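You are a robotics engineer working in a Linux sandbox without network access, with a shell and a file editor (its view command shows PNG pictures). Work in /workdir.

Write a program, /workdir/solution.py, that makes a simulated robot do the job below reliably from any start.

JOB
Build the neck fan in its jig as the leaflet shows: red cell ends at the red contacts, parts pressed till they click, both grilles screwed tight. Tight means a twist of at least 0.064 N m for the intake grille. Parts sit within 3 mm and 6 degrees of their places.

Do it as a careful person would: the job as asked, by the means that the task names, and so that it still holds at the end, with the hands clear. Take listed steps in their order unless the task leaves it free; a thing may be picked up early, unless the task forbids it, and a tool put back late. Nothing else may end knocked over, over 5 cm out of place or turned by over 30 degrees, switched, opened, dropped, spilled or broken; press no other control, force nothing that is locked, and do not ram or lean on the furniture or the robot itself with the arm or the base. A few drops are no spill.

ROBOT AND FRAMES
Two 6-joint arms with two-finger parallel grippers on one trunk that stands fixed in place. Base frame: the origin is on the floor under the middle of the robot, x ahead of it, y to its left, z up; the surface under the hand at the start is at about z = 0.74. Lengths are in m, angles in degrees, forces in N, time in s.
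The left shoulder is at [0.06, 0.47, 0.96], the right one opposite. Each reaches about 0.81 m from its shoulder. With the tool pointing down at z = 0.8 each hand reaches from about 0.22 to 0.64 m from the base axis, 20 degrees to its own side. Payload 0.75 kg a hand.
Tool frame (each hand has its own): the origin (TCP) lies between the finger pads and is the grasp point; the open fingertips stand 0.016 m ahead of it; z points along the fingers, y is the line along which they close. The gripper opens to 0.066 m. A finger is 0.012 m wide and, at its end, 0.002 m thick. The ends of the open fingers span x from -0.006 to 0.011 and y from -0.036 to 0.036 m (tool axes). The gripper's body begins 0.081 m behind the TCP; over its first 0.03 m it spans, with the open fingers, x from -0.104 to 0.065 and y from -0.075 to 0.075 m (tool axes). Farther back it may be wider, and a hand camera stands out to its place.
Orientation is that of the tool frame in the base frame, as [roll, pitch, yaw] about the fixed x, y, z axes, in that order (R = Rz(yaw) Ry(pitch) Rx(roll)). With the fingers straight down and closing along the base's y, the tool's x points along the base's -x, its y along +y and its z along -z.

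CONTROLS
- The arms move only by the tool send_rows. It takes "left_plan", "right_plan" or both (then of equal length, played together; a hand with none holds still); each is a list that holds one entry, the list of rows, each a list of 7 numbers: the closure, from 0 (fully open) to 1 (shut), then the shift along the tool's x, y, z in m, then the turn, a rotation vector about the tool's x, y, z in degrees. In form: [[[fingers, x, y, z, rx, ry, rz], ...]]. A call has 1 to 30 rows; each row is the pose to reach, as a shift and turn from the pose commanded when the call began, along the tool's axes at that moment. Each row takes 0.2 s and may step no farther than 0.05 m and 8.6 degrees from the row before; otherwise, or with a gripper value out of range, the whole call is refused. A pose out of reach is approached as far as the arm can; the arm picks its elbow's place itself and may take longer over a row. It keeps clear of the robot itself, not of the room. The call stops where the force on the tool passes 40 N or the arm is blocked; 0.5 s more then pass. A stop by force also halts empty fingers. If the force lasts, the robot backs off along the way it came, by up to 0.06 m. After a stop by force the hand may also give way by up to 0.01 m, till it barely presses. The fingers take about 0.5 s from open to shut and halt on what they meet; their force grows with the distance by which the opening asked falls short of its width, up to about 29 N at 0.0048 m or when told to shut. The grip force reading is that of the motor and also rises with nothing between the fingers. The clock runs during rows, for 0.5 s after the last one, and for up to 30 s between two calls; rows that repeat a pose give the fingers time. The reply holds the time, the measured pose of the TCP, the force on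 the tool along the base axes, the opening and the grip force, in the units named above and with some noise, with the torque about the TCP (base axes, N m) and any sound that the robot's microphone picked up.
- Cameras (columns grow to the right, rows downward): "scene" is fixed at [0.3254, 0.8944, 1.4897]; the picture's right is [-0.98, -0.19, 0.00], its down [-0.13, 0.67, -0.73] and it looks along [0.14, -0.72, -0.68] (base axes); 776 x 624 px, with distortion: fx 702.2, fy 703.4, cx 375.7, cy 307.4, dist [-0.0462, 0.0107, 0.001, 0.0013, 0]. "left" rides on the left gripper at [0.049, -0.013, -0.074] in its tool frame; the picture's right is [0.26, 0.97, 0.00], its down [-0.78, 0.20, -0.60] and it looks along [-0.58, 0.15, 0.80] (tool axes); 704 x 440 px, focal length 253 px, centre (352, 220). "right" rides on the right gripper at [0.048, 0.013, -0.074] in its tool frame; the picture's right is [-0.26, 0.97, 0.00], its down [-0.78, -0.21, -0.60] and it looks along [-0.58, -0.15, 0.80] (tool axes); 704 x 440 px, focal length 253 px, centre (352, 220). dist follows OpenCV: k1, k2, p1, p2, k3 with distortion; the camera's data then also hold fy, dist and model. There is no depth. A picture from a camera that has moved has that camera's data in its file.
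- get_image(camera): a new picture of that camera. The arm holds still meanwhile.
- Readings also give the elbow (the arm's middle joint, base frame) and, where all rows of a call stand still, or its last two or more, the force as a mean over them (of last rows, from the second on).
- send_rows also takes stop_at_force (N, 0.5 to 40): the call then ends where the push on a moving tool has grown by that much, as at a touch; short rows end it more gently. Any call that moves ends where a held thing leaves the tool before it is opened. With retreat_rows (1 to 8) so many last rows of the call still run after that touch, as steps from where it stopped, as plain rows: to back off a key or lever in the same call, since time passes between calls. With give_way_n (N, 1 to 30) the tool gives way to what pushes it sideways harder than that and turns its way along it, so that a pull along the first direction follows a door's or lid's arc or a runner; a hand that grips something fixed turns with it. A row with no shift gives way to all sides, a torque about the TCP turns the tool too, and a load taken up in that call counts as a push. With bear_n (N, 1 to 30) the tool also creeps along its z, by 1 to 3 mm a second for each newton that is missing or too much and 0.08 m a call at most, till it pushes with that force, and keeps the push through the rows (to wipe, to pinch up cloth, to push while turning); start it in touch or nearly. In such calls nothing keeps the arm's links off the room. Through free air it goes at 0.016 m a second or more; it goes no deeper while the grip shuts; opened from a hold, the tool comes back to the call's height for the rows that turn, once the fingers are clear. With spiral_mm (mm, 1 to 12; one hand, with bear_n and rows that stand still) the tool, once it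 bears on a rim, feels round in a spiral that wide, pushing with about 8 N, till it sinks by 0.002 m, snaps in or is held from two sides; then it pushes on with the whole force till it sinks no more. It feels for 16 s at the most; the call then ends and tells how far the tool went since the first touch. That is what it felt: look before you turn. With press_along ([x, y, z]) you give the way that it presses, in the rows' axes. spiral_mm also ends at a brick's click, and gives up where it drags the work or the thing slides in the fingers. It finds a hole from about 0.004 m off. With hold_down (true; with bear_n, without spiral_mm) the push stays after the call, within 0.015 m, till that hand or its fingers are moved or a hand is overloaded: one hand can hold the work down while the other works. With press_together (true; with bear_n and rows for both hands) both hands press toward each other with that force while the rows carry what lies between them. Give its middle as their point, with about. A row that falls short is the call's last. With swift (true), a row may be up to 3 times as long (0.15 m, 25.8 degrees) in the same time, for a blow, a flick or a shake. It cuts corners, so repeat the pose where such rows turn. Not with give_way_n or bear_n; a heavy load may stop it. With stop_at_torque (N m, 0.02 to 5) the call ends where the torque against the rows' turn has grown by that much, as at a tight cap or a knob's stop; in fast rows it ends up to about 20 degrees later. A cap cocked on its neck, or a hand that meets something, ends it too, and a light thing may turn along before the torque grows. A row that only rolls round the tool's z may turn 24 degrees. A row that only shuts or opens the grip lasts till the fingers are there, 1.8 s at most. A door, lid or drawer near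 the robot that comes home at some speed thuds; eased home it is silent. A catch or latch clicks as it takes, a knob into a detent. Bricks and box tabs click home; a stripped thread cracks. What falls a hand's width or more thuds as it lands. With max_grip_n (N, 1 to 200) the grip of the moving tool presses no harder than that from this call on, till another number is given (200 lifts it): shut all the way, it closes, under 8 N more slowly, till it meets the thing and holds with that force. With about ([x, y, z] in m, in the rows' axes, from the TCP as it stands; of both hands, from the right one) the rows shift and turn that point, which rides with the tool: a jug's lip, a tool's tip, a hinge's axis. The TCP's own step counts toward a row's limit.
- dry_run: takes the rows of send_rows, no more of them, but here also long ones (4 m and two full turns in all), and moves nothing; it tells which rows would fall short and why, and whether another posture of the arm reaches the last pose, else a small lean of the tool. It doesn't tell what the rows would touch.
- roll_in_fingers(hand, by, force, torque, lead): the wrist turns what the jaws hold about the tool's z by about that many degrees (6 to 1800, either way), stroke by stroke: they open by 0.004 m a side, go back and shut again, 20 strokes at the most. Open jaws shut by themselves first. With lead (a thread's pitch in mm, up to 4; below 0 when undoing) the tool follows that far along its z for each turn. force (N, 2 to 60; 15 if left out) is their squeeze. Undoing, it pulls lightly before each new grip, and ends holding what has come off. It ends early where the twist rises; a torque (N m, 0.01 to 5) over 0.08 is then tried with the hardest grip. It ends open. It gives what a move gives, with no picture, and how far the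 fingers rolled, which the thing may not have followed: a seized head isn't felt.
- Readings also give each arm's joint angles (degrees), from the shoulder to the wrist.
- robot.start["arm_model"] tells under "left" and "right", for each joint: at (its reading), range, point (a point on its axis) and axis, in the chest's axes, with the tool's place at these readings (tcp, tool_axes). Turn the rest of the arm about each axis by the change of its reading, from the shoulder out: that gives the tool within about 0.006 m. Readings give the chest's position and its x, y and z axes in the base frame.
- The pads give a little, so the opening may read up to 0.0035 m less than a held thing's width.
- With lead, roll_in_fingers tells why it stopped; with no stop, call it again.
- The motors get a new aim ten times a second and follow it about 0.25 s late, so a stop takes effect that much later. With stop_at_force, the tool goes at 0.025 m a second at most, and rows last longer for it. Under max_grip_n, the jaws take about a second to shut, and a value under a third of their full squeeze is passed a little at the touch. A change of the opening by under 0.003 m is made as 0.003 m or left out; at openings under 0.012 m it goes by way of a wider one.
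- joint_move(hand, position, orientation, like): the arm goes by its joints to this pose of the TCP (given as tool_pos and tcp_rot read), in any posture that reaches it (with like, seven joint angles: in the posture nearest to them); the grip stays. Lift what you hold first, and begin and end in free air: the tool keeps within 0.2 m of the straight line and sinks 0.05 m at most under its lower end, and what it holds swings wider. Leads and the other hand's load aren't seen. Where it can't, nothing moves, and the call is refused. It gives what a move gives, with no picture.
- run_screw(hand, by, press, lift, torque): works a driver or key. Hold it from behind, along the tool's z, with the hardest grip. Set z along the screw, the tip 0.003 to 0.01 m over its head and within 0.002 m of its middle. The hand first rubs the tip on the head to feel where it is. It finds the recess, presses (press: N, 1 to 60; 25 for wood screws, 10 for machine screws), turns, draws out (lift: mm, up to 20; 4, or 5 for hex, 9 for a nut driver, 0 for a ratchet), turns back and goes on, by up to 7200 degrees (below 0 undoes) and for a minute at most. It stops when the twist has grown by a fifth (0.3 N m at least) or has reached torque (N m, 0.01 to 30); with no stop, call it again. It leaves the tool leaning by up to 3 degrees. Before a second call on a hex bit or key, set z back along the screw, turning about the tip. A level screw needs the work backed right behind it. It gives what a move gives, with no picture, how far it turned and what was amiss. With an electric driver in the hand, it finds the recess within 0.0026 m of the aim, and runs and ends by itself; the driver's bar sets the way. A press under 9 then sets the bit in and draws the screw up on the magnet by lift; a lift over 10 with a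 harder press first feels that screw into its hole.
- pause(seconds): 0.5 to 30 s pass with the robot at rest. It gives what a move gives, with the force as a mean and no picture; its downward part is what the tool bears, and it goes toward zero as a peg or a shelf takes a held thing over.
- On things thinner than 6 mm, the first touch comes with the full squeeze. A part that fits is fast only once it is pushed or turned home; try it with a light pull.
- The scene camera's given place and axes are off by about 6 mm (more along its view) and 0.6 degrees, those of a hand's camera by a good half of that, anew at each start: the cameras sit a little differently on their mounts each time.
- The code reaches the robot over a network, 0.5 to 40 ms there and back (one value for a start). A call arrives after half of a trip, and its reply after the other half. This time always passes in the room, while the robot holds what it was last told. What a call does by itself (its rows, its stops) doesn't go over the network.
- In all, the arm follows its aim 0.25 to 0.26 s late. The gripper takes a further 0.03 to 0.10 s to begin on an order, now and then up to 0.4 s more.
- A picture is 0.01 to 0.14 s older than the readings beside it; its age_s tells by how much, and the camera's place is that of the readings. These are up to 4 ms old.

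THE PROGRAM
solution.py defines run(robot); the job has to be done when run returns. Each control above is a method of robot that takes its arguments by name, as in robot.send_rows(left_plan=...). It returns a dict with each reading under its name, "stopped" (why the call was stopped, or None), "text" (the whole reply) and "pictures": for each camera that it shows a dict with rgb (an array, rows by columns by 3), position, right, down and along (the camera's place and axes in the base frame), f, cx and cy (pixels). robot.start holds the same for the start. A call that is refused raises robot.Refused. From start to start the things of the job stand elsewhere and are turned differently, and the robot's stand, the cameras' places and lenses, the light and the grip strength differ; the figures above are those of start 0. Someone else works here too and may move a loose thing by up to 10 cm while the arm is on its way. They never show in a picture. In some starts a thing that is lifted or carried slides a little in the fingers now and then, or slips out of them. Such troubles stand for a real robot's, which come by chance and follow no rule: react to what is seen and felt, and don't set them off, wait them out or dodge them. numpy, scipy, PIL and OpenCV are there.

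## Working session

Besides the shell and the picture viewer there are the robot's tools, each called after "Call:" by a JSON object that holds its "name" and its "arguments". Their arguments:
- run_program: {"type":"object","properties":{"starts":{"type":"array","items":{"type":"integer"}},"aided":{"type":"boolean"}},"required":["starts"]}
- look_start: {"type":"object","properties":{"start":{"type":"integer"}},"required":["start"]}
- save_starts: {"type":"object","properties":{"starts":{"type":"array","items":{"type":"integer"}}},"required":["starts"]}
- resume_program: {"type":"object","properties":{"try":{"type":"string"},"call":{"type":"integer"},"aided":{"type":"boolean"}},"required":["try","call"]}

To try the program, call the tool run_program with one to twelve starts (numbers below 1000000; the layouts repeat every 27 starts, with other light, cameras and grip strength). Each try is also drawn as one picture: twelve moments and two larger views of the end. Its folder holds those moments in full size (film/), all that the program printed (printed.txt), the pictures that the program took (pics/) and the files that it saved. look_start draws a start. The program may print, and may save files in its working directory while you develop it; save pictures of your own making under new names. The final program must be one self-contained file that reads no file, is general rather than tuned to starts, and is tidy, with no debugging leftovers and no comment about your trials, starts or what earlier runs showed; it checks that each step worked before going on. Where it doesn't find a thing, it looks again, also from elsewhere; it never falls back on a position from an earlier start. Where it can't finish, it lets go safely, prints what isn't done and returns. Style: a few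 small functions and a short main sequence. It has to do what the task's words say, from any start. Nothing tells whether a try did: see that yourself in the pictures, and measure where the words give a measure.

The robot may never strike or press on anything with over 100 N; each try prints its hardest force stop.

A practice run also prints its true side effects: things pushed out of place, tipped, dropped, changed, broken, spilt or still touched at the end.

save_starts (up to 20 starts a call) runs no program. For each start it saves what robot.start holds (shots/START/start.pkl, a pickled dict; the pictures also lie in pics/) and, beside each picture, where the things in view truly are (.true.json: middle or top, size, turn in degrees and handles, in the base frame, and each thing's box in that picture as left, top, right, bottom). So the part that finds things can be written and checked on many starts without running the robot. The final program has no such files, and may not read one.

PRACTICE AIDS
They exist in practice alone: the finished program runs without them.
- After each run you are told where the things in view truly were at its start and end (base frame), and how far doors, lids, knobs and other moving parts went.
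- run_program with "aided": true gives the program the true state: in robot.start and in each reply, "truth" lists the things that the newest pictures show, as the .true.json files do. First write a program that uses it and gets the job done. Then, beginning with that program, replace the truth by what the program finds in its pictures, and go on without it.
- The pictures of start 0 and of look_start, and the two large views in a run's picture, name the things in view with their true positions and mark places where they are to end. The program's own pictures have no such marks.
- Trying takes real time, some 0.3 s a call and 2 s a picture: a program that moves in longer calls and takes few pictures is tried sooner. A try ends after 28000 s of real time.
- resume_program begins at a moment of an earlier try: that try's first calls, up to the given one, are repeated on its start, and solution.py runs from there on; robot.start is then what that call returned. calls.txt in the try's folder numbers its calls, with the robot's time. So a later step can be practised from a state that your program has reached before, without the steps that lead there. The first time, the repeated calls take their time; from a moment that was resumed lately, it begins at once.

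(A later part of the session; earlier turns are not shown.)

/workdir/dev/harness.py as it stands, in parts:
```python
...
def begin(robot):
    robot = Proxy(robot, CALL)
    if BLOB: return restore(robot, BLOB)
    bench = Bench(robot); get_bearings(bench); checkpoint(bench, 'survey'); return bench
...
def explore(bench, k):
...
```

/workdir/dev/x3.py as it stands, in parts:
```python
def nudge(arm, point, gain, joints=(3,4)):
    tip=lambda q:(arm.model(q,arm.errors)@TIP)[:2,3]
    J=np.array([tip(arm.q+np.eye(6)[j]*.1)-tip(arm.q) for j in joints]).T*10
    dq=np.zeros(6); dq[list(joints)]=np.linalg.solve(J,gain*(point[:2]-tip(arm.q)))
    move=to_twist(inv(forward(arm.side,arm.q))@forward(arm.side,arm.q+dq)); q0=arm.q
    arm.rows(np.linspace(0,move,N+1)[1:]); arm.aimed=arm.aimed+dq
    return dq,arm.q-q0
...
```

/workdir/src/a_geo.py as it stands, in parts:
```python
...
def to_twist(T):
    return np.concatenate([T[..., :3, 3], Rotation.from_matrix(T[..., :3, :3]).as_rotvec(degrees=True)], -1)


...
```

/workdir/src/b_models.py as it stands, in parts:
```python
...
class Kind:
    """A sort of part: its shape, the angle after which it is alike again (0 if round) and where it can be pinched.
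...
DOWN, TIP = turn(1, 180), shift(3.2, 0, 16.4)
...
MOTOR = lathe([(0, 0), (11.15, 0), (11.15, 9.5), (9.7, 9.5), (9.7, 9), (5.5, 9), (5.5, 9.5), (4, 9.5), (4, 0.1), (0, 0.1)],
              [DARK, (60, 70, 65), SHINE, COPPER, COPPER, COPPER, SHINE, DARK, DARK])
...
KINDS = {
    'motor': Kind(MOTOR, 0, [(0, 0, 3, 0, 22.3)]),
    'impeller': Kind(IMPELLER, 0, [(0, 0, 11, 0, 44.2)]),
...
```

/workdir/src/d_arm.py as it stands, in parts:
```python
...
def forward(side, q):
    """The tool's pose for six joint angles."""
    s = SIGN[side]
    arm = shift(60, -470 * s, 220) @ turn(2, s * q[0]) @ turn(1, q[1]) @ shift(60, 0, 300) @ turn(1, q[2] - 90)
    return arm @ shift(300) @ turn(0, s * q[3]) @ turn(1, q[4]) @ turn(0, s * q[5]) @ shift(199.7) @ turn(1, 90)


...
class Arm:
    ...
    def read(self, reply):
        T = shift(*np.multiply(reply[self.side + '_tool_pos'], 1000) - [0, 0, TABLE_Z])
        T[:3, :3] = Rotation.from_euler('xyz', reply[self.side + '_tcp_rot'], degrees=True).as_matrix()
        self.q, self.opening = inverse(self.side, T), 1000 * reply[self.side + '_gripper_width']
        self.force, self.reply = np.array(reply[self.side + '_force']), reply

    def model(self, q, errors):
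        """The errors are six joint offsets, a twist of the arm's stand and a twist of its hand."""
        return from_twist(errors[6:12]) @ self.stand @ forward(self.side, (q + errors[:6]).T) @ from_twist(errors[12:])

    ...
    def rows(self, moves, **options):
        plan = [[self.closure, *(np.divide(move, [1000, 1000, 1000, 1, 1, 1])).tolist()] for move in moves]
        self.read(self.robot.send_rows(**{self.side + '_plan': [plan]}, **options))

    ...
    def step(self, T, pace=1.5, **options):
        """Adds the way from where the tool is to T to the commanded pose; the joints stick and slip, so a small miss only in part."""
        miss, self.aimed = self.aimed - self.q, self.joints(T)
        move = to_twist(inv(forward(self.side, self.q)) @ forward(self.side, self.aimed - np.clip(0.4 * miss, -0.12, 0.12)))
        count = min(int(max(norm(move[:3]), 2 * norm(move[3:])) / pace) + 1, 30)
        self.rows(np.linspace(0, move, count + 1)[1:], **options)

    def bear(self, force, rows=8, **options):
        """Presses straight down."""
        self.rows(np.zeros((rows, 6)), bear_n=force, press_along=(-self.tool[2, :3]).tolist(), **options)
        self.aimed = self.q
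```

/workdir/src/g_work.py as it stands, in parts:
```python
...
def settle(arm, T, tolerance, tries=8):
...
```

```bash
cd /workdir; cat src/e_bench.py src/f_survey.py src/g_work.py
```

```text
# ---------------------------------------------------------------- the bench and the ways across it

HOVER, PLAY, SURE = 65, 10, 0.36
Leg = collections.namedtuple('Leg', 'arm source grip width target final')


class Trouble(Exception):
    """A step that did not work."""


class Part:
    def __init__(self, name, *place):
        self.name, self.kind, self.goal = name, KINDS[name], shift(*place)
        self.pose, self.fitted = None, False

    @property
    def shape(self):
        return self.kind.shape.at(self.pose)


class Relief:
    """The heights of whatever stands on the table, grown sideways by 1, 6 and 15 mm."""

    LOW, HIGH = np.array([-550, -750]), np.array([650, 750])

    def __init__(self, shape):
        heights = from_above(shape, self.LOW, self.HIGH, 1)[0].copy()
        self.fine, self.near, self.wide = (cv2.dilate(heights, np.ones((2 * r + 1, 2 * r + 1))) for r in (1, 6, 15))

    def gap(self, heights, points):
        """The least height of each set of points above the relief."""
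        i, j = np.moveaxis(np.clip(points[..., :2] - self.LOW, 0, self.HIGH - self.LOW - 1).astype(int), -1, 0)
        return (points[..., 2] - heights[j, i]).min(-1)


def strain(arm, poses, opening, relief):
    """How awkward each of these tool poses is to come down to; infinite if out of reach or obstructed."""
    q, cost = arm.joints(poses), np.full(poses.shape[:-2], np.inf)
    ok = arm.reaches(poses) & arm.reaches(shift(z=HOVER) @ poses)
    T, (tips, body) = poses[ok], hand_points(opening)
    room, tips = relief.gap(relief.wide, apply(T, body)), apply(T, tips)
    gaze = np.degrees(np.arccos(-T[:, 2, :3] @ unit(TIP[:3, 3] - arm.mount[:3, 3])))
    posture = (lean(T) / 25) ** 2 + (gaze / 55) ** 4 + (np.maximum(55 - q[ok][:, 2], 0) / 20) ** 2 + (q[ok][:, 5] / 160) ** 4
    crowding = 1.5 * (relief.gap(relief.near, tips) < 0) + np.clip(1 - room / 25, 0, 1)
    cost[ok] = np.where((relief.gap(relief.fine, tips) > 0.3) & (room > 5), posture + crowding, np.inf)
    return cost


def cheapest(arms, kind, sources, targets, onward, relief, care):
    """For each source pose, the cost of the best leg to any target plus its onward cost; and that leg for the first."""
    costs, best = np.full(len(sources), np.inf), None
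    near = np.argsort(onward)[:300]
    starts, ends = sources[:, None] @ kind.spins, targets[near, None] @ kind.spins
    for arm, (grip, width) in itertools.product(arms, kind.holds):
        if not arm.reaches(starts @ grip).any():
            continue
        placing = care * strain(arm, ends @ grip, width + PLAY / 2, relief) + onward[near, None]
        if placing.min() < costs.max():
            picking = 0.5 * strain(arm, starts @ grip, width + PLAY, relief)
            if picking[0].min() + placing.min() < costs[0]:
                best = Leg(arm, starts[0, picking[0].argmin()], grip, width, ends.reshape(-1, 4, 4)[placing.argmin()], len(targets) == 1)
            costs = np.minimum(costs, picking.min(1) + placing.min())
    return costs, best


class Bench:
    def __init__(self, robot):
        self.arms = [Arm(robot, side) for side in SIGN]
        self.parts = [Part(*step) for step in STEPS]
        self.furniture, self.top = JIG, None

    def relief(self, without=None):
        return Relief(sum([self.furniture, SHELL] + [p.shape for p in self.parts if p.pose is not None and p is not without]))

    def assembly(self):
        return sum([SHELL] + [p.shape for p in self.parts if p.fitted])

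    def spots(self, kind, period, relief):
        """Poses on the table in which a part has room around it."""
        red, green, blue = np.moveaxis(self.top.rgb, -1, 0)
        bare = cv2.morphologyEx(np.uint8((green > red + 10) & (green > blue - 5)), cv2.MORPH_CLOSE, np.ones((5, 5)))
        places = np.array([shift(x, y) @ turn(2, yaw) for x in range(-175, 200, 50) for y in range(-400, 401, 50)
                           for yaw in range(0, period or 1, 45)])
        points = kind.shape.faces.reshape(-1, 3) * [1, 1, 0]
        low, high = points.min(0) - 14, points.max(0) + 14
        ground = apply(places, [(x, y, 0) for x in np.linspace(low[0], high[0], 9) for y in np.linspace(low[1], high[1], 5)])
        u, v = np.moveaxis(self.top.project(apply(inv(self.top.pose), ground)).astype(int), -1, 0)
        return places[(relief.gap(relief.wide, ground) >= 0) & bare[v, u].all(1)]

    def route(self, part):
        """The next leg of the part's best way: straight to its place, or by way of free spots on the table."""
        relief, toppled = self.relief(without=part), lean(part.pose) > 45
        spots = self.spots(part.kind, 360 if toppled else part.kind.period, relief)
        targets, onward, legs = part.goal[None], np.zeros(1), []
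        stages = [(part.kind, part.kind.rests[-1])] * 2 + ([(RIGHTING, TOPPLED), (LYING, TOPPLED)] if toppled else [(part.kind, part.kind.rests[-1])])
        for k, (kind, rest) in enumerate(stages):
            costs, leg = cheapest(self.arms, kind, np.r_[[part.pose], spots @ rest], spots @ kind.rests[-1] if k else targets,
                                  onward, relief, 0.5 if k else 1)
            legs.append((costs[0], leg))
            onward = np.minimum(costs[1:] + 1.5, onward if k and kind is part.kind else np.inf)
            if min(cost for cost, _ in legs) <= onward.min():
                break
        cost, leg = min(legs, key=lambda item: item[0])
        if leg is None:
            raise Trouble('no hand can take it to its place')
        self.cost = cost
        return leg

    def travel(self, arm, goal):
        """Goes to these joint angles by the most direct way that clears everything; the other arm stands aside."""
        for other in self.arms:
            if other is not arm and np.abs(other.q - PARKED).max() > 10:
                self.travel_alone(other, PARKED)
        self.travel_alone(arm, goal)

    def travel_alone(self, arm, goal):
        relief, points = self.relief(without=arm.load), np.concatenate(hand_points(arm.opening))[::2]
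        if arm.load:
            points = np.r_[points, apply(inv(arm.grip), arm.load.kind.shape.faces.mean(1))]

        def room(path):
            qs = np.concatenate([np.linspace(a, b, 25) for a, b in zip([arm.q] + path, path)])
            return min(relief.gap(relief.wide, apply(arm.model(qs, arm.errors), points)).min(), 18)
        ends = np.array([arm.q, goal])
        raised = [arm.joints(shift(z=z) @ arm.model(ends, arm.errors)).clip(LOWEST, HIGHEST) for z in (30, 80)]
        tucked = np.where([1, 0, 0, 1, 0, 1], ends, PARKED)
        for q in max(([*way, goal] for way in [[], *raised, tucked]), key=room):
            arm.swing(q)

    def look_at(self, arm, target, distance=310, yaws=range(-60, 61, 20)):
        """A shot of a point from the handiest pose, or None if the arm cannot get it into view."""
        poses = np.array([arm.aim(np.array(target), distance, yaw, tilt) for yaw in yaws for tilt in (-15, 0, 15, 30)])
        cost = strain(arm, shift(z=-40) @ poses, 66, self.relief())
        if cost.min() < np.inf:
            self.travel(arm, arm.joints(poses[cost.argmin()]))
            return arm.photograph()


# ---------------------------------------------------------------- looking around

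def sight_jig(arm, shot):
    """Looks for the jig in a shot, and corrects the arm's model by it."""
    view, jig = arm.view(*shot), JIG + SHELL
    guesses = [np.eye(4)] + [pose for _, pose in search(view, jig, 360, covered(view, None), (80, 0), 260)[:2]]
    frame, quality, covariance = max((fit(view, jig, guess, [20, 20, 10, 4, 4, 4], reaches=(20, 10, 4, 3), count=800)
                                      for guess in guesses), key=lambda result: result[1])
    if quality > 0.72:
        if not arm.sightings:
            arm.stand = inv(level(frame)) @ arm.stand
        arm.learn(shot[1], inv(frame) @ view.pose, covariance)


def calibrate(bench, arm):
    """Finds the jig and takes it in from several sides; returns the shots."""
    shots, s = [], SIGN[arm.side]
    for x, y in ((40, 0), (40, 150), (40, -150), (-60, 0), (120, 0)):
        if not arm.sightings:
            shots.append(bench.look_at(arm, (x, y, 0), 350, [20 * s]))
            if shots[-1]:
                sight_jig(arm, shots[-1])
    for x, yaw, distance in ((70, 0, 330), (70, 70, 270), (70, -50, 270), (60, 30, 220), (100, 100, 330), (40, -20, 250)):
        if 0 < len(arm.sightings) < 5:
            shots.append(bench.look_at(arm, (x, -20 * s, 0), distance, [yaw * s]))
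            if shots[-1]:
                sight_jig(arm, shots[-1])
    if len(arm.sightings) < 2:
        raise Trouble('the jig was not found')
    return [arm.view(*shot) for shot in shots if shot]


def find_furniture(bench, views):
    """The jig, the robot's trunk and the leaflet."""
    top, foot = mosaic(views), patch(oblong(60, 420, 30), 0, WHITE) + patch(oblong(110, 470, 5), -0.02, TABLE)
    guesses = [pose for _, pose in search(top, foot, 96, top.rgb.max(2) == 0, (330, 0), 150)[:2]]
    fits = [fit(view, LEAFLET, guess, [15, 15, 0.5, 0.1, 0.1, 4], reaches=(15, 6, 3)) for view in views for guess in guesses]
    sure = [(np.trace(covariance) / quality ** 8, k) for k, (_, quality, covariance) in enumerate(fits) if quality > 0.7]
    leaflet = [fits[min(sure)[1]][0]] if sure else guesses
    return sum([JIG, prism(oblong(300, 1300, 15), 0, 95, DARK).at(bench.arms[0].stand)] + [LEAFLET.at(pose) for pose in leaflet])


def overlaps(name, pose, other_name, other_pose):
    """Whether two finds are too close to be two things."""
    a, b = (apply(T, KINDS[n].shape.faces.mean(1)[::3])[:, :2] for n, T in ((name, pose), (other_name, other_pose)))
    return any(cv2.pointPolygonTest(cv2.convexHull(np.float32(p)), q.mean(0).tolist(), True) > -3 for p, q in ((a, b), (b, a)))


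def finds_in(bench, view, names, centre=None, radius=280):
    """Whatever the view shows of these kinds of part, within the arms' reach."""
    if centre is None:
        ray = view.pose[:3, :3] @ [0, -0.3, 1]
        centre = (view.pose[:3, 3] - ray * view.pose[2, 3] / ray[2])[:2]
    hidden = covered(view, bench.furniture)
    return [find for name in names for find in detect(view, name, hidden, centre, radius)
            if find[0] > 0.05 and abs(find[2][1, 3] - bench.arms[0].stand[1, 3]) < 640]


def distinct(finds, known):
    """The best find at each place, best first, apart from the places of the known parts."""
    kept = [(1, part.name, part.pose) for part in known]
    for find in sorted(finds, key=lambda find: -find[0] - KINDS[find[1]].radius / 1000):
        if not any(overlaps(*find[1:], *other[1:]) for other in kept):
            kept.append(find)
    return kept[len(known):]


def look_closer(bench, name, pose, distance=190):
    """What the nearer arm finds of this kind around a doubtful place."""
    for arm in sorted(bench.arms, key=lambda arm: apart(pose, arm.stand @ shift(60, -470 * SIGN[arm.side]))):
        shot = bench.look_at(arm, pose[:3, 3], distance, range(-120, 121, 20))
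        if shot:
            return finds_in(bench, arm.view(*shot), [name], pose[:2, 3], 120)
    return []


def survey(bench, views=()):
    """Looks over the whole table and gives a pose to each part that has none."""
    views, missing = list(views), [part for part in bench.parts if part.pose is None]
    known, names = [part for part in bench.parts if part.pose is not None], list(dict.fromkeys(part.name for part in missing))
    for arm in sorted(bench.arms, key=lambda arm: -np.abs(arm.q - PARKED).max()):
        for x, y in ((-140, 110), (0, 220), (170, 230), (200, 420), (40, 420), (-120, 380)):
            shot = bench.look_at(arm, (x, -y * SIGN[arm.side], 0))
            views += [arm.view(*shot)] if shot else []
    bench.top = bench.top or mosaic(views)
    finds = [find for view in views for find in finds_in(bench, view, names)]
    for name in names:
        parts = [part for part in missing if part.name == name]
        for score, _, pose in [find for find in distinct(finds, known) if find[1] == name][:len(parts) + 5]:
            if score < SURE and sum(find[0] > SURE and find[1] == name for find in distinct(finds, known)) < len(parts):
                finds += look_closer(bench, name, pose)
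        poses = [pose for score, other, pose in distinct(finds, known) if other == name and score > 0.2][:len(parts)]
        for part, pose in zip(parts, sorted(poses, key=lambda pose: -pose[1, 3])):
            part.pose = pose


def get_bearings(bench):
    for arm in bench.arms:
        arm.swing(PARKED)
    views = []
    for arm in bench.arms:
        for swing in (0, 25, 50):
            if arm.find_mount():
                break
            arm.swing(PARKED + [swing, 10, -10, 0, 0, 0])
        arm.stand = bench.arms[0].stand
        views += calibrate(bench, arm)
    bench.furniture = find_furniture(bench, views)
    survey(bench, views)


# ---------------------------------------------------------------- picking and placing

def glide(arm, T, heights):
    """Comes down to the last of these heights above a pose, making good the arm's drift at each."""
    for height in heights:
        arm.step(shift(z=height) @ T)
    log('   glide', height, (arm.tool - shift(z=height) @ T)[:3, 3], arm.force)


def settle(arm, T, tolerance, tries=8):
    for k in range(tries):
        miss = (arm.tool @ TIP - T @ TIP)[:3, 3]
        if norm(miss * [1, 1, 0.4]) < tolerance:
            break
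        arm.step(T)
    log('   settle', k, (arm.tool @ TIP - T @ TIP)[:3, 3])


def sight_part(bench, arm, part, doubt):
    """Measures a part that lies on the table; False if it is not where it was."""
    view, ground = arm.view(*arm.photograph()), shift(*part.pose[:2, 3])
    shape = part.shape.at(inv(ground))
    frame, quality, _ = fit(view, shape, ground, [doubt, doubt, 1.5, 0.5, 0.5, 6 if part.kind.period else 0.1], JIG, (3 * doubt, 4, 3))
    log('  sight', part.name, quality, likeness(view, shape.at(frame), JIG), to_twist(inv(ground) @ frame))
    snap(view, [shape.at(frame)], frame[:3, 3], text=f'sight {quality:.2f}')
    if quality * likeness(view, shape.at(frame), JIG) < 0.25:
        return False
    part.pose = frame @ inv(ground) @ part.pose
    return True


def pick(bench, part, leg):
    arm, grip = leg.arm, inv(part.pose) @ leg.source @ leg.grip
    arm.open_to(66)
    bench.travel(arm, arm.joints(shift(z=HOVER) @ part.pose @ grip))
    if not sight_part(bench, arm, part, 5):
        raise Trouble('lost')
    clear = part.shape.faces[..., 2].max() - (part.pose @ grip @ TIP)[2, 3] + 7
    glide(arm, part.pose @ grip, (clear + 14, clear + 4, clear))
    if not sight_part(bench, arm, part, 2):
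        raise Trouble('lost')
    arm.open_to(leg.width + PLAY)
    glide(arm, part.pose @ grip, (clear - 4, 4, 1.5, 0))
    settle(arm, part.pose @ grip, 1.2, 3)
    arm.grip = inv(part.pose @ grip @ inv(leg.grip)) @ arm.tool
    arm.open_to(0)
    log('  closed', arm.opening, leg.width, arm.reply[arm.side + '_finger_force'])
    arm.load = part
    glide(arm, arm.tool, (10, HOVER))
    log('  lifted', arm.opening)


def sight_load(arm, view, others, spread=(1.5, 0.5, 0.8, 1, 3, 1)):
    """Measures how the part sits in the fingers; returns how sure that is."""
    pinch = arm.tool @ TIP
    shape = arm.load.kind.shape.at(inv(arm.grip @ TIP))
    frame, quality, _ = fit(view, shape, pinch, spread, others, (8, 4, 3))
    log('  load', quality, likeness(view, shape.at(frame), others), to_twist(inv(pinch) @ frame))
    arm.grip = arm.grip @ TIP @ inv(frame) @ arm.tool
    return quality


def sight_shell(bench, arm, view, guess):
    """The shell's pose as this arm sees it from here."""
    load = arm.load.kind.shape.at(arm.tool @ inv(arm.grip)) if arm.load else None
    frame, quality, covariance = fit(view, bench.assembly(), guess, [3, 3, 2, 0.6, 0.6, 0.8], JIG + load if load else JIG, (10, 4, 3), 900)
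    log('  shell', quality, to_twist(frame), np.sqrt(np.diag(covariance)))
    return frame


def align(bench, arm, target, height, shell):
    view = arm.view(*arm.photograph())
    sight_load(arm, view, bench.assembly().at(shell) + JIG)
    shell = sight_shell(bench, arm, view, shell)
    pose = arm.tool @ inv(arm.grip)
    log('  offset', to_twist(shift(*-target[:3, 3]) @ inv(shell) @ pose @ inv(target) @ shift(*target[:3, 3])))
    snap(view, [arm.load.kind.shape.at(pose), bench.assembly().at(shell)], (arm.tool @ TIP)[:3, 3], 110, 2, f'align {height}')
    return shell


GATES = {'motor': (30, 10), 'impeller': (20,), 'cell': (12,), 'switch board': (5,), 'charge board': (5,), 'socket cover': (14,),
         'button cover': (12,), 'grille': (7,), 'pad': (6,), 'button': (7,)}


def let_go(arm, width):
    arm.bear(1)
    log('  eased', arm.force)
    arm.open_to(width + PLAY / 2 + 2)
    arm.load = None
    glide(arm, arm.tool, (12, HOVER))


def set_down(bench, part, leg):
    arm = leg.arm
    bench.travel(arm, arm.joints(shift(z=HOVER) @ leg.target @ arm.grip))
    view = arm.view(*arm.photograph())
    sight_load(arm, view, JIG)
    glide(arm, leg.target @ arm.grip, (25, 12, 6, 3))
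    arm.bear(3)
    pose = arm.tool @ inv(arm.grip)
    log('  down', to_twist(pose), arm.force)
    let_go(arm, leg.width)
    part.pose = pose if lean(pose) > 45 else level(pose) @ part.kind.rests[-1]


def bring(bench, part, leg):
    arm, target = leg.arm, leg.target
    bench.travel(arm, arm.joints(shift(z=HOVER) @ target @ arm.grip))
    shell = align(bench, arm, target, HOVER, np.eye(4))
    for gate in GATES[part.name]:
        now = (arm.tool @ inv(arm.grip) - shell @ target)[2, 3]
        glide(arm, shell @ target @ arm.grip, [h for h in (gate + 18, gate + 10, gate + 6) if h < now - 2])
        shell = align(bench, arm, target, gate + 6, shell)
        settle(arm, shift(z=gate + 2.5) @ shell @ target @ arm.grip, 0.7)
    return shell
```

```bash
cd /workdir/dev; cat build.py harness.py x2.py x3.py snaps.py t6.py lib.py
```

```text
"""build.py experiment.py [checkpoint]"""
import sys,glob,base64
s=''.join(open(f).read() for f in sorted(glob.glob('/workdir/src/[a-y]_*.py')))
s+=open('/workdir/dev/harness.py').read()
if len(sys.argv)>2:
    f=sorted(glob.glob(sys.argv[2]))[-1]; n=int(f[:-4].split('_')[-1]); print(f,n)
    s+=f'\nBLOB={base64.b64encode(open(f,"rb").read())!r}\nCALL={n}\n'
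else: s+='\nBLOB=None\nCALL=0\n'
s+=open(sys.argv[1]).read()
compile(s,'solution.py','exec'); open('/workdir/solution.py','w').write(s)


# ================= development harness
import pickle as _pk, base64 as _b64, zlib as _zl, time as _tm, io as _io
np.set_printoptions(precision=2, suppress=True, linewidth=170)
class Proxy:
    def __init__(s, r, n=0): s.r, s.n, s.start, s.Refused = r, n, r.start, r.Refused
    def __getattr__(s, k):
        f = getattr(s.r, k)
        def g(**kw):
            out = f(**kw); s.n += 1; s.last = out
            return out
        return g
class _P(_pk.Pickler):
    def persistent_id(s, o):
        if isinstance(o, Proxy): return 'robot'
        if isinstance(o, Kind): return 'K' + [n for n in KINDS if KINDS[n] is o][0]
        if isinstance(o, type) and o.__name__ in ('Bench', 'Arm', 'Part', 'Shape', 'View'): return 'C' + o.__name__
def checkpoint(bench, tag):
    r = bench.arms[0].robot
    for a in bench.arms: a.reply = {k: v for k, v in a.reply.items() if k != 'pictures'}
    f = _io.BytesIO(); _P(f).dump(bench)
    open(f'ck_{tag}_{r.n}.pkl', 'wb').write(_zl.compress(f.getvalue())); print('CHECKPOINT', tag, r.n)
def restore(robot, blob):
    class U(_pk.Unpickler):
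        def persistent_load(s, i): return robot if i == 'robot' else KINDS[i[1:]] if i[0] == 'K' else globals()[i[1:]]
    b = U(_io.BytesIO(_zl.decompress(_b64.b64decode(blob)))).load()
    for a in b.arms: a.read(robot.start); a.aimed = getattr(a, "aimed", a.q)
    for p, st in zip(b.parts, STEPS):
        if not p.fitted: p.goal = shift(*st[1:])
    return b
_shots = []
def snap(view, shapes, at, r=70, z=3, text=''):
    c = view.project(apply(inv(view.pose), np.array(at, float)))
    M = np.float32([[z, 0, z * (r - c[0])], [0, z, z * (r - c[1])]])
    img = cv2.warpAffine(np.clip(view.rgb, 0, 255).astype(np.uint8), M, (2 * r * z, 2 * r * z), flags=cv2.INTER_CUBIC)
    for k, S in enumerate(shapes):
        oth = sum([view.hand] + [O.at(inv(view.pose)) for O in shapes if O is not S])
        for p in visible_edges(view, S, inv(view.pose), oth, 1200)[1]: cv2.circle(img, tuple(np.int32(np.round(M @ [*p, 1]))), 0, [(255, 0, 255), (255, 255, 0), (0, 255, 255)][k], -1)
    cv2.putText(img, f'{len(_shots)} {text}', (3, 14), 0, .5, (255, 255, 255)); _shots.append(1)
    cv2.imwrite(f'snap_{len(_shots) - 1:03d}.png', img[:, :, ::-1])
def log(*a): print(*[round(float(x), 2) if isinstance(x, (float, np.floating)) else x for x in a])
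def begin(robot):
    robot = Proxy(robot, CALL)
    if BLOB: return restore(robot, BLOB)
    bench = Bench(robot); get_bearings(bench); checkpoint(bench, 'survey'); return bench
def said(arm):
    return ' | '.join(l for l in arm.reply['text'].split('\n') if not l.startswith(('left_', 'right_', 'chest', 'left joints', 'right joints')))
def inspect(bench, arm, part, shell):
    arm.open_to(66)
    v = arm.view(*arm.photograph()); X = sight_shell(bench, arm, v, shell)
    F, q, c = fit(v, part.kind.shape, X @ part.goal, [1, 1, 4, 2, 2, 2 if part.kind.period else .1], bench.assembly().at(X), (10, 4, 3)); log('  INSPECT', q, to_twist(inv(X) @ F))
    snap(v, [part.kind.shape.at(F), bench.assembly().at(X)], F[:3, 3], 110, 2, 'after')
def fetch(bench, part):
    while True:
        leg = bench.route(part); log('==', part.name, leg.arm.side, leg.final, lean(leg.source @ leg.grip), lean(leg.target @ leg.grip), leg.target[:3, 3])
        pick(bench, part, leg)
        if leg.final: return leg
        set_down(bench, part, leg)
def explore(bench, k):
    part = bench.parts[k]; leg = fetch(bench, part); arm = leg.arm
    shell = bring(bench, part, leg); checkpoint(bench, f'above{k}')
    def off(): return (arm.tool @ inv(arm.grip) - shell @ leg.target)[:3, 3]
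    arm.bear(6); log('  bear 6', off(), arm.force, said(arm))
    if off()[2] > 3:
        arm.bear(9, spiral_mm=3); log('  spiral', off(), arm.force, said(arm))
    for f in (10, 14, 18, 23, 29):
        if 'snap' in arm.reply['text']: break
        arm.bear(f); log('  bear', f, off(), arm.force, said(arm))
    ok = 'snap' in arm.reply['text']
    shell = align(bench, arm, leg.target, 0, shell)
    let_go(arm, leg.width); inspect(bench, arm, part, shell)
    part.pose, part.fitted = part.goal, True
    checkpoint(bench, f'done{k}')
    return ok
def run(robot):
    bench=begin(robot)
    for k in range(0,6):
        if not explore(bench,k): break
def nudge(arm, point, gain, joints=(3,4)):
    tip=lambda q:(arm.model(q,arm.errors)@TIP)[:2,3]
    J=np.array([tip(arm.q+np.eye(6)[j]*.1)-tip(arm.q) for j in joints]).T*10
    dq=np.zeros(6); dq[list(joints)]=np.linalg.solve(J,gain*(point[:2]-tip(arm.q)))
    move=to_twist(inv(forward(arm.side,arm.q))@forward(arm.side,arm.q+dq)); q0=arm.q
    arm.rows(np.linspace(0,move,N+1)[1:]); arm.aimed=arm.aimed+dq
    return dq,arm.q-q0
def run(robot):
    global N
    bench=begin(robot); rng=np.random.default_rng(0)
    for arm,x,y in ((bench.arms[0],0,66),(bench.arms[1],0,-66)):
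      for gain,N in ((.8,1),(.8,4),(.5,1),(.5,4)):
        for trial in range(2):
            T=shift(x+rng.normal()*5,y+rng.normal()*5,60)@turn(2,20*SIGN[arm.side])@DOWN
            arm.swing(arm.joints(shift(*rng.normal(size=2)*30,85)@T)); arm.swing(arm.joints(shift(z=45)@T))
            for h in (25,17,10,5,2): arm.step(shift(z=h)@T)
            p=(T@TIP)[:3,3]; E=[(arm.tool@TIP)[:3,3]-p]
            for i in range(7):
                d=nudge(arm,p,gain); E.append((arm.tool@TIP)[:3,3]-p)
                if trial==0 and gain==.8 and N==4: log('     ',d[0][3:5],d[1])
            a=(arm.tool@TIP)[:3,3]; D=[]
            for i in range(3):
                arm.rows(np.linspace(0,[0,0,1.5,0,0,0],4)[1:]); D.append((arm.tool@TIP)[:3,3]-a)
            log(arm.side,gain,N,norm(np.array(E)[:,:2],axis=1).round(1),'drift',*np.round(D,1))
      arm.swing(PARKED)
import sys,glob,cv2,numpy as np
d=sorted(glob.glob('/workdir/runs/*'+(sys.argv[1] if len(sys.argv)>1 and sys.argv[1]!='-' else '')+'*'))[-1]
F=sorted(glob.glob(d+'/snap_*.png'))
if len(sys.argv)>2: F=[F[i] for i in eval('np.r_['+sys.argv[2]+']') if -len(F)<=i<len(F)]
ims=[cv2.imread(f) for f in F]; cols=min(4,len(ims)); h=max(i.shape[0] for i in ims); w=max(i.shape[1] for i in ims)
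M=np.zeros((h*-(-len(ims)//cols),w*cols,3),np.uint8)
for k,i in enumerate(ims): M[(k//cols)*h:(k//cols)*h+i.shape[0],(k%cols)*w:(k%cols)*w+i.shape[1]]=i
cv2.imwrite('/workdir/v/a.png',M); print(d,len(F))
from lib import *
def bench_of(s):
    T=truth(s); sh=[t for t in T if 'shell' in t['name']][0]; o=np.array(sh['centre'])*1000-[83.5,0,0]
    b=Bench(Fake); stand=shift(-o[0],-o[1])
    for a in b.arms: a.stand=stand
    b.furniture=JIG+LEAFLET.at(shift({22:251,11:289,3:328,0:312}.get(s,280)))+prism(oblong(300,1300,15),0,95,DARK).at(stand)
    b.top=View({'rgb': np.zeros((350, 275, 3)), 'f': 2500, 'cx': 125, 'cy': 175}, shift(z=1e4) @ turn(0, 180), None); b.top.rgb[:,125-45:]=TABLE
    tp=true_parts(s)
    for n in KINDS:
        L=sorted([F for m,F in tp if m==n],key=lambda F:-F[1,3]); P=[p for p in b.parts if p.name==n]
        if len(L)<len(P): print(s,'missing',n); 
        for p,F in zip(P,L): p.pose=F@KINDS[n].rests[0]
    return b,o
if __name__=='__main__':
  for s in map(int,sys.argv[1:]):
    b,o=bench_of(s); t=time.time(); out=[]
    for p in b.parts:
        if p.pose is None: continue
        txt=p.name[:4]+':'
        for _ in range(5):
            try: arm,T,grip,w,target,final=b.route(p); T=T@grip
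            except Trouble as e: txt+='FAIL'; break
            txt+=f'{arm.side[0].upper()}{lean(T):.0f}/{lean(target@grip):.0f}'+(f'({b.cost:.1f})' if final else '>')
            p.pose=target if final or lean(target)>45 else level(target)@p.kind.rests[-1]
            if final: break
        p.pose=p.goal; p.fitted=True; out.append(txt)
    print(s,o[:2],f'{time.time()-t:.0f}s',' '.join(out),flush=True)
import sys,pickle,json,glob,time
for _f in sorted(glob.glob('/workdir/src/[a-y]_*.py')): exec(compile(open(_f).read(),_f,'exec'))
np.set_printoptions(precision=2, suppress=True, linewidth=170)
def sheet(ims,cols,path='/workdir/v/a.png'):
    h=max(i.shape[0] for i in ims); w=max(i.shape[1] for i in ims)
    M=np.zeros((h*-(-len(ims)//cols),w*cols,3),np.uint8)
    for k,i in enumerate(ims): M[(k//cols)*h:(k//cols)*h+i.shape[0],(k%cols)*w:(k%cols)*w+i.shape[1]]=i
    cv2.imwrite(path,M[:,:,::-1])
def truth(s):
    things={}
    for f in glob.glob(f'/workdir/shots/{s%27}/pics/*.true.json'):
        for t in json.load(open(f))['things']: things[t['name'],tuple(t['centre'])]=t
    return list(things.values())
def campose(p):
    T=shift(*(np.array(p['position'])*1000-[0,0,740])); T[:3,:3]=Rotation.from_matrix(np.c_[p['right'],p['down'],p['along']]).as_matrix(); return T
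def overlay(img,view,shape,frame,col=(255,0,255),others=None,z=1):
    T=inv(view.pose)@frame
    oth=sum(S for S in (view.hand, others and others.at(inv(view.pose))) if S)
    own,uv,n,c=visible_edges(view,shape,T,oth,1500)
    for p in uv: cv2.circle(img,tuple(np.int32((p+0.5)*z-0.5+0.5)),0,col,-1)
    return img
def mount_of(side,p,o):
    v=View(p,turn(0,180)@MOUNT[side],None)
    X,q,c=fit(v,finger_shape(o),turn(0,180),[3,3,3,.2,.2,.2],reaches=(30,10,4,3))
    return inv(X)@v.pose,q
class Fake:
    start={s+k:v for s in SIGN for k,v in {'_tool_pos':[.3,0,1],'_tcp_rot':[180,0,180],'_gripper_width':.066,'_force':[0,0,0]}.items()}
NAMES={'blower motor':'motor','white impeller':'impeller','purple cell':'cell','intake grille':'grille','orange button':'button','neck pad':'pad'}
SHAPES={n:k.shape for n,k in KINDS.items()}
def true_parts(s):
    """name, frame on the table in the jig's frame"""
    T=truth(s); sh=[t for t in T if 'shell' in t['name']][0]; o=np.array(sh['centre'])*1000-[83.5,0,0]; out=[]
    for t in T:
        n=NAMES.get(t['name'],t['name']); c=np.array(t['centre'])*1000-o
        if n not in SHAPES: continue
        yaw=t.get('yaw_deg',t.get('yaw',t.get('turn',0)))
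        F=shift(c[0],c[1])@turn(2,yaw+90)
        if 'cover' in n: F=F@shift(-55)
        if n=='pad': F=F@shift(17.5)
        out.append((n,F))
    return out
def calibrated(s,log,verbose=False):
    sh=[t for t in truth(s) if 'shell' in t['name']][0]; o=np.array(sh['centre'])*1000-[83.5,0,0]; arms={}
    for side in SIGN:
        arm=Arm(Fake,side); L=[l[1:] for l in log if l[0]==side]; arm.stand=shift(-o[0],-o[1])
        arm.mount,q=mount_of(side,L[0][0],L[0][2])
        for k in (5,6,4,0,2):
            v=arm.view(*L[k])
            G=[np.eye(4)]+[P for sc,P in search(v,JIG+SHELL,360,covered(v,None),(0,0),60)][:1]
            X,q,c=max((fit(v,JIG+SHELL,P,[20,20,10,4,4,4],reaches=(20,10,4,3),count=800) for P in G),key=lambda r:r[1])
            if verbose: print(side,k,round(q,2),to_twist(X))
            if q>0.7: arm.learn(L[k][1],inv(X)@v.pose,c)
        arms[side]=arm
    return arms
def load_views(s):
    out=[]
    for d in pickle.load(open(f'/tmp/views{s}.pkl','rb')):
        v=View.__new__(View); v.__dict__=dict(d); v.hand=Shape(**d['hand']); out.append(v)
    return out
def zoom(view,shape,frame,r=40,z=4,others=None,draw=True,at=None):
    c=view.project(apply(inv(view.pose)@frame,shape.faces.reshape(-1,3).mean(0) if at is None else np.array(at,float)))
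    M=np.float32([[z,0,z*(r-c[0])],[0,z,z*(r-c[1])]]); img=cv2.warpAffine(np.clip(view.rgb,0,255).astype(np.uint8),M,(2*r*z,2*r*z),flags=cv2.INTER_CUBIC)
    if draw:
        oth=sum(S for S in (view.hand, others and others.at(inv(view.pose))) if S)
        own,uv,n,cc=visible_edges(view,shape,inv(view.pose)@frame,oth,1500)
        for p in uv: cv2.circle(img,tuple(np.int32(np.round(M@[*p,1]))),1,(255,0,255),-1)
    return img
```

View /workdir/start0/pics/000_scene.png

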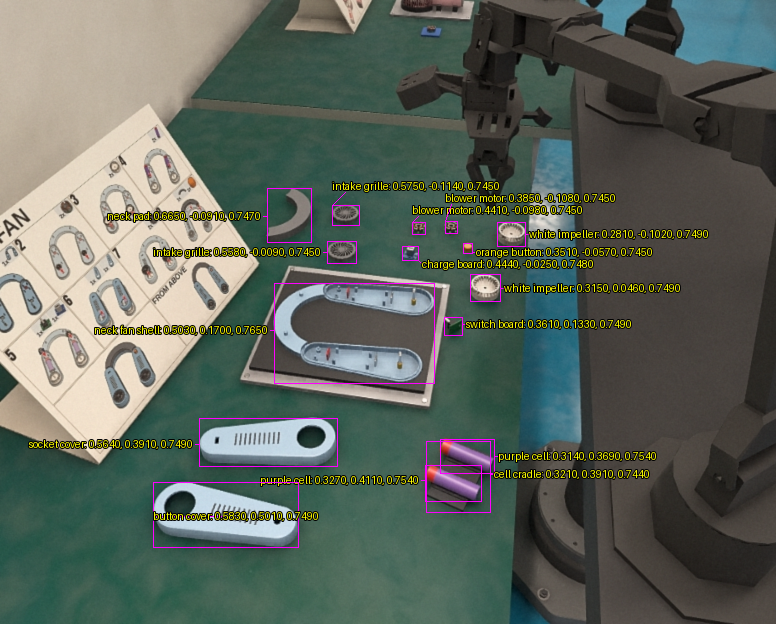

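```bash
cd /workdir; python - <<'E'
import re
p='src/b_models.py'; s=open(p).read()
s=s.replace("'motor': Kind(MOTOR, 0, [(0, 0, 3, 0, 22.3)])","'motor': Kind(MOTOR, 0, [(0, 0, 4.5, 0, 22.3)])")
open(p,'w').write(s)
p='src/d_arm.py'; s=open(p).read()
s=s.replace('''    def bear(self''','''    def nudge(self, T):
        """Brings the fingertips sideways toward T by the two wrist joints, which stick the least."""
        here, *probes = (self.model(self.q + np.eye(6)[[3, 3, 4]] * [[0], [1], [1]], self.errors) @ TIP)[:, :2, 3]
        change = np.r_[0, 0, 0, np.linalg.solve(np.transpose(probes - here), 0.7 * ((T @ TIP)[:2, 3] - here)), 0]
        self.aimed = self.aimed + change
        self.rows(np.linspace(0, to_twist(inv(forward(self.side, self.q)) @ forward(self.side, self.q + change)), 3)[1:])

    def bear(self''')
open(p,'w').write(s)
p='src/g_work.py'; s=open(p).read()
s=s.replace('''        if norm(miss * [1, 1, 0.4]) < tolerance:
            break
        arm.step(T)
''','''        if abs(miss[2]) > 2 or norm(miss[:2]) > 3:
            arm.step(T)
        elif norm(miss[:2]) > tolerance:
            arm.nudge(T)
        else:
            break
''').replace("settle(arm, part.pose @ grip, 1.2, 3)","settle(arm, part.pose @ grip, 1.0, 4)")
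open(p,'w').write(s)
E
cd dev; cat > x2.py <<'E'
def run(robot):
    bench=begin(robot)
    for k in range(0,4):
        if not explore(bench,k): break
E
python build.py x2.py '/workdir/runs/011_start2/ck_survey_*'
```

```text
/workdir/runs/011_start2/ck_survey_50.pkl 50
```

Call:
{"name": "resume_program", "arguments": {"try": "011_start2", "call": 50}}

```text
start 2: the program ran to its end; ended at 455 s after 222 calls; force stops 0; side effects: none; picture: runs/018_start2/film.png
truly, at the start (base frame, m): blower motor middle [0.502, -0.107, 0.745], turned 146.0 degrees; white impeller middle [0.324, -0.132, 0.749], turned 173.0 degrees; purple cell middle [0.31, 0.344, 0.754], turned -92.0 degrees; charge board middle [0.361, 0.248, 0.748], turned -135.0 degrees; socket cover middle [0.505, 0.26, 0.749], turned -90.0 degrees; intake grille middle [0.488, -0.166, 0.745], turned -92.0 degrees; blower motor middle [0.302, -0.211, 0.745], turned -140.0 degrees; white impeller middle [0.411, -0.204, 0.749], turned 155.0 degrees; purple cell middle [0.308, 0.3, 0.754], turned -92.0 degrees; switch board middle [0.252, -0.275, 0.746], turned -100.0 degrees; button cover middle [0.454, 0.423, 0.749], turned -118.0 degrees; intake grille middle [0.337, -0.318, 0.745], turned -15.0 degrees; orange button middle [0.281, -0.018, 0.745], turned 13.0 degrees; neck pad middle [0.577, -0.243, 0.747], turned -102.0 degrees; neck fan shell middle [0.454, 0.07, 0.765], turned -90.0 degrees; cell cradle middle [0.309, 0.323, 0.744], turned -92.0 degrees
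truly, at the end (base frame, m): white impeller middle [0.37, 0.135, 0.762], turned 134.0 degrees; purple cell middle [0.31, 0.344, 0.754], turned -92.0 degrees; charge board middle [0.361, 0.248, 0.748], turned -135.0 degrees; socket cover middle [0.505, 0.26, 0.749], turned -90.0 degrees; intake grille middle [0.488, -0.166, 0.745], turned -92.0 degrees; white impeller middle [0.371, 0.003, 0.762], turned 110.0 degrees; purple cell middle [0.308, 0.3, 0.754], turned -92.0 degrees; switch board middle [0.252, -0.275, 0.746], turned -100.0 degrees; button cover middle [0.454, 0.423, 0.749], turned -118.0 degrees; intake grille middle [0.337, -0.318, 0.745], turned -15.0 degrees; orange button middle [0.281, -0.018, 0.745], turned 13.0 degrees; neck pad middle [0.577, -0.243, 0.747], turned -102.0 degrees; neck fan shell middle [0.454, 0.07, 0.765], turned -90.0 degrees; cell cradle middle [0.309, 0.323, 0.744], turned -92.0 degrees; leaflet middle [0.75, 0.095, 0.873], turned -83.0 degrees
55  2.42] [-0.6 -0.3  2.4]
  load 0.6 0.67 [-0.07  0.04  0.08 -0.2  -0.11 -0.04]
  shell 0.82 [0.13 1.72 0.89 0.19 0.16 0.07] [0.1  0.09 0.28 0.13 0.12 0.07]
  offset [ 1.79 -2.68 28.07 -0.33 -0.47 -0.53]
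   settle 4 [-0.06  0.2  -1.52]
CHECKPOINT above2 226
  bear 6 [ 1.71 -1.24  7.08] [-0.3 -0.6  1.2] t: 358.9
  spiral [ 1.85 -1.55 -0.89] [-0.3 -0.3  9.8] t: 376.4 | the left tool went since the first touch: [0.0003, -0.0004, -0.0005]
  bear 10 [ 1.94 -1.58 -1.02] [-1.   1.9 12.4] t: 378.5
  bear 14 [ 1.97 -1.75 -1.2 ] [-3.7  3.4 14.9] t: 380.6
  bear 18 [ 1.98 -1.64 -2.1 ] [-4.4  5.1 18.7] t: 382.7 | heard: snap
  load 0.6 0.62 [ 0.92 -0.01 -0.96 -0.1   2.64 -0.11]
  shell 0.75 [ 0.95  0.83  0.33 -0.1   0.04 -0.08] [0.08 0.07 0.18 0.09 0.09 0.06]
  offset [-0.01  0.22 -0.21  2.34  1.88  0.56]
  eased [ 1.  -1.4  0.5]
   glide 65 [-2.76  2.65 -4.3 ] [-0.3 -1.1 -3.5]
  shell 0.73 [0.69 0.78 0.28 0.12 0.04 0.18] [0.15 0.13 0.32 0.13 0.14 0.07]
  INSPECT 0.72 [-0.18 65.91 12.72 -1.61  0.2  -0.  ]
CHECKPOINT done2 238
== impeller right True 0.08 0.0 [  0.  -66.   12.5]
  sight impeller 0.76 0.94 [ 1.21 -0.15 -0.5  -0.03 -0.06  0.  ]
   glide 14.65 [-0.45  0.18 -0.79] [-1.5 -0.7  0.8]
  sight impeller 0.72 0.91 [-0.12  0.23 -0.18 -0.02  0.24  0.01]
   glide 0 [-0.58  0.16 -0.16] [-2.  -1.2  1.9]
   settle 0 [-0.67  0.25 -0.16]
  closed 41.2 44.2 31.9
   glide 65 [-2.35 -2.37 -4.01] [-1.1  0.1 -2.7]
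  lifted 41.2
  load 0.39 0.11 [-1.41  0.8  -1.33 -0.72 -7.24 -0.08]
  shell 0.72 [ 0.8   0.21  0.26 -0.18  0.13 -0.05] [0.09 0.11 0.2  0.13 0.12 0.05]
  offset [-1.81 -5.01 54.61 -0.35 -6.36  0.61]
   glide 26 [-0.27  0.44 -2.8 ] [2.1 3.9 1.4]
  load 0.5 0.1 [ 0.68 -0.24  1.5   0.32  4.67  0.02]
  shell 0.73 [ 0.51  0.02  0.24 -0.21  0.2   0.11] [0.09 0.08 0.14 0.16 0.1  0.06]
  offset [-1.96  0.31 21.67 -0.15  4.71 -0.13]
   settle 2 [-0.48 -0.21 -1.17]
CHECKPOINT above3 262
  bear 6 [0.29 0.14 1.96] [-0.4  0.8  4.4] t: 437.6
  bear 10 [ 0.64  0.34 -0.25] [-3.5 -3.7 11.9] t: 439.8
  bear 14 [ 0.56  0.41 -1.24] [-0.3  0.3 15.8] t: 441.9 | heard: snap
  load 0.57 0.11 [ 0.36  0.02 -0.66  0.72 -0.73  0.08]
  shell 0.65 [ 1.11  0.21  0.09 -0.07  0.19  0.19] [0.1  0.06 0.1  0.12 0.08 0.06]
  offset [-0.27  0.13 -0.21 -0.93  3.68 -0.12]
  eased [-2.4 -3.4  3.5]
   glide 65 [-0.76 -1.95 -7.2 ] [ 0.1 -1.  -2.7]
  shell 0.65 [ 0.45 -0.63  0.57 -0.17  0.17  0.36] [0.09 0.09 0.17 0.14 0.1  0.06]
  INSPECT 0.68 [ -0.46 -66.    12.74  -0.23   1.04  -0.  ]
CHECKPOINT done3 272
```

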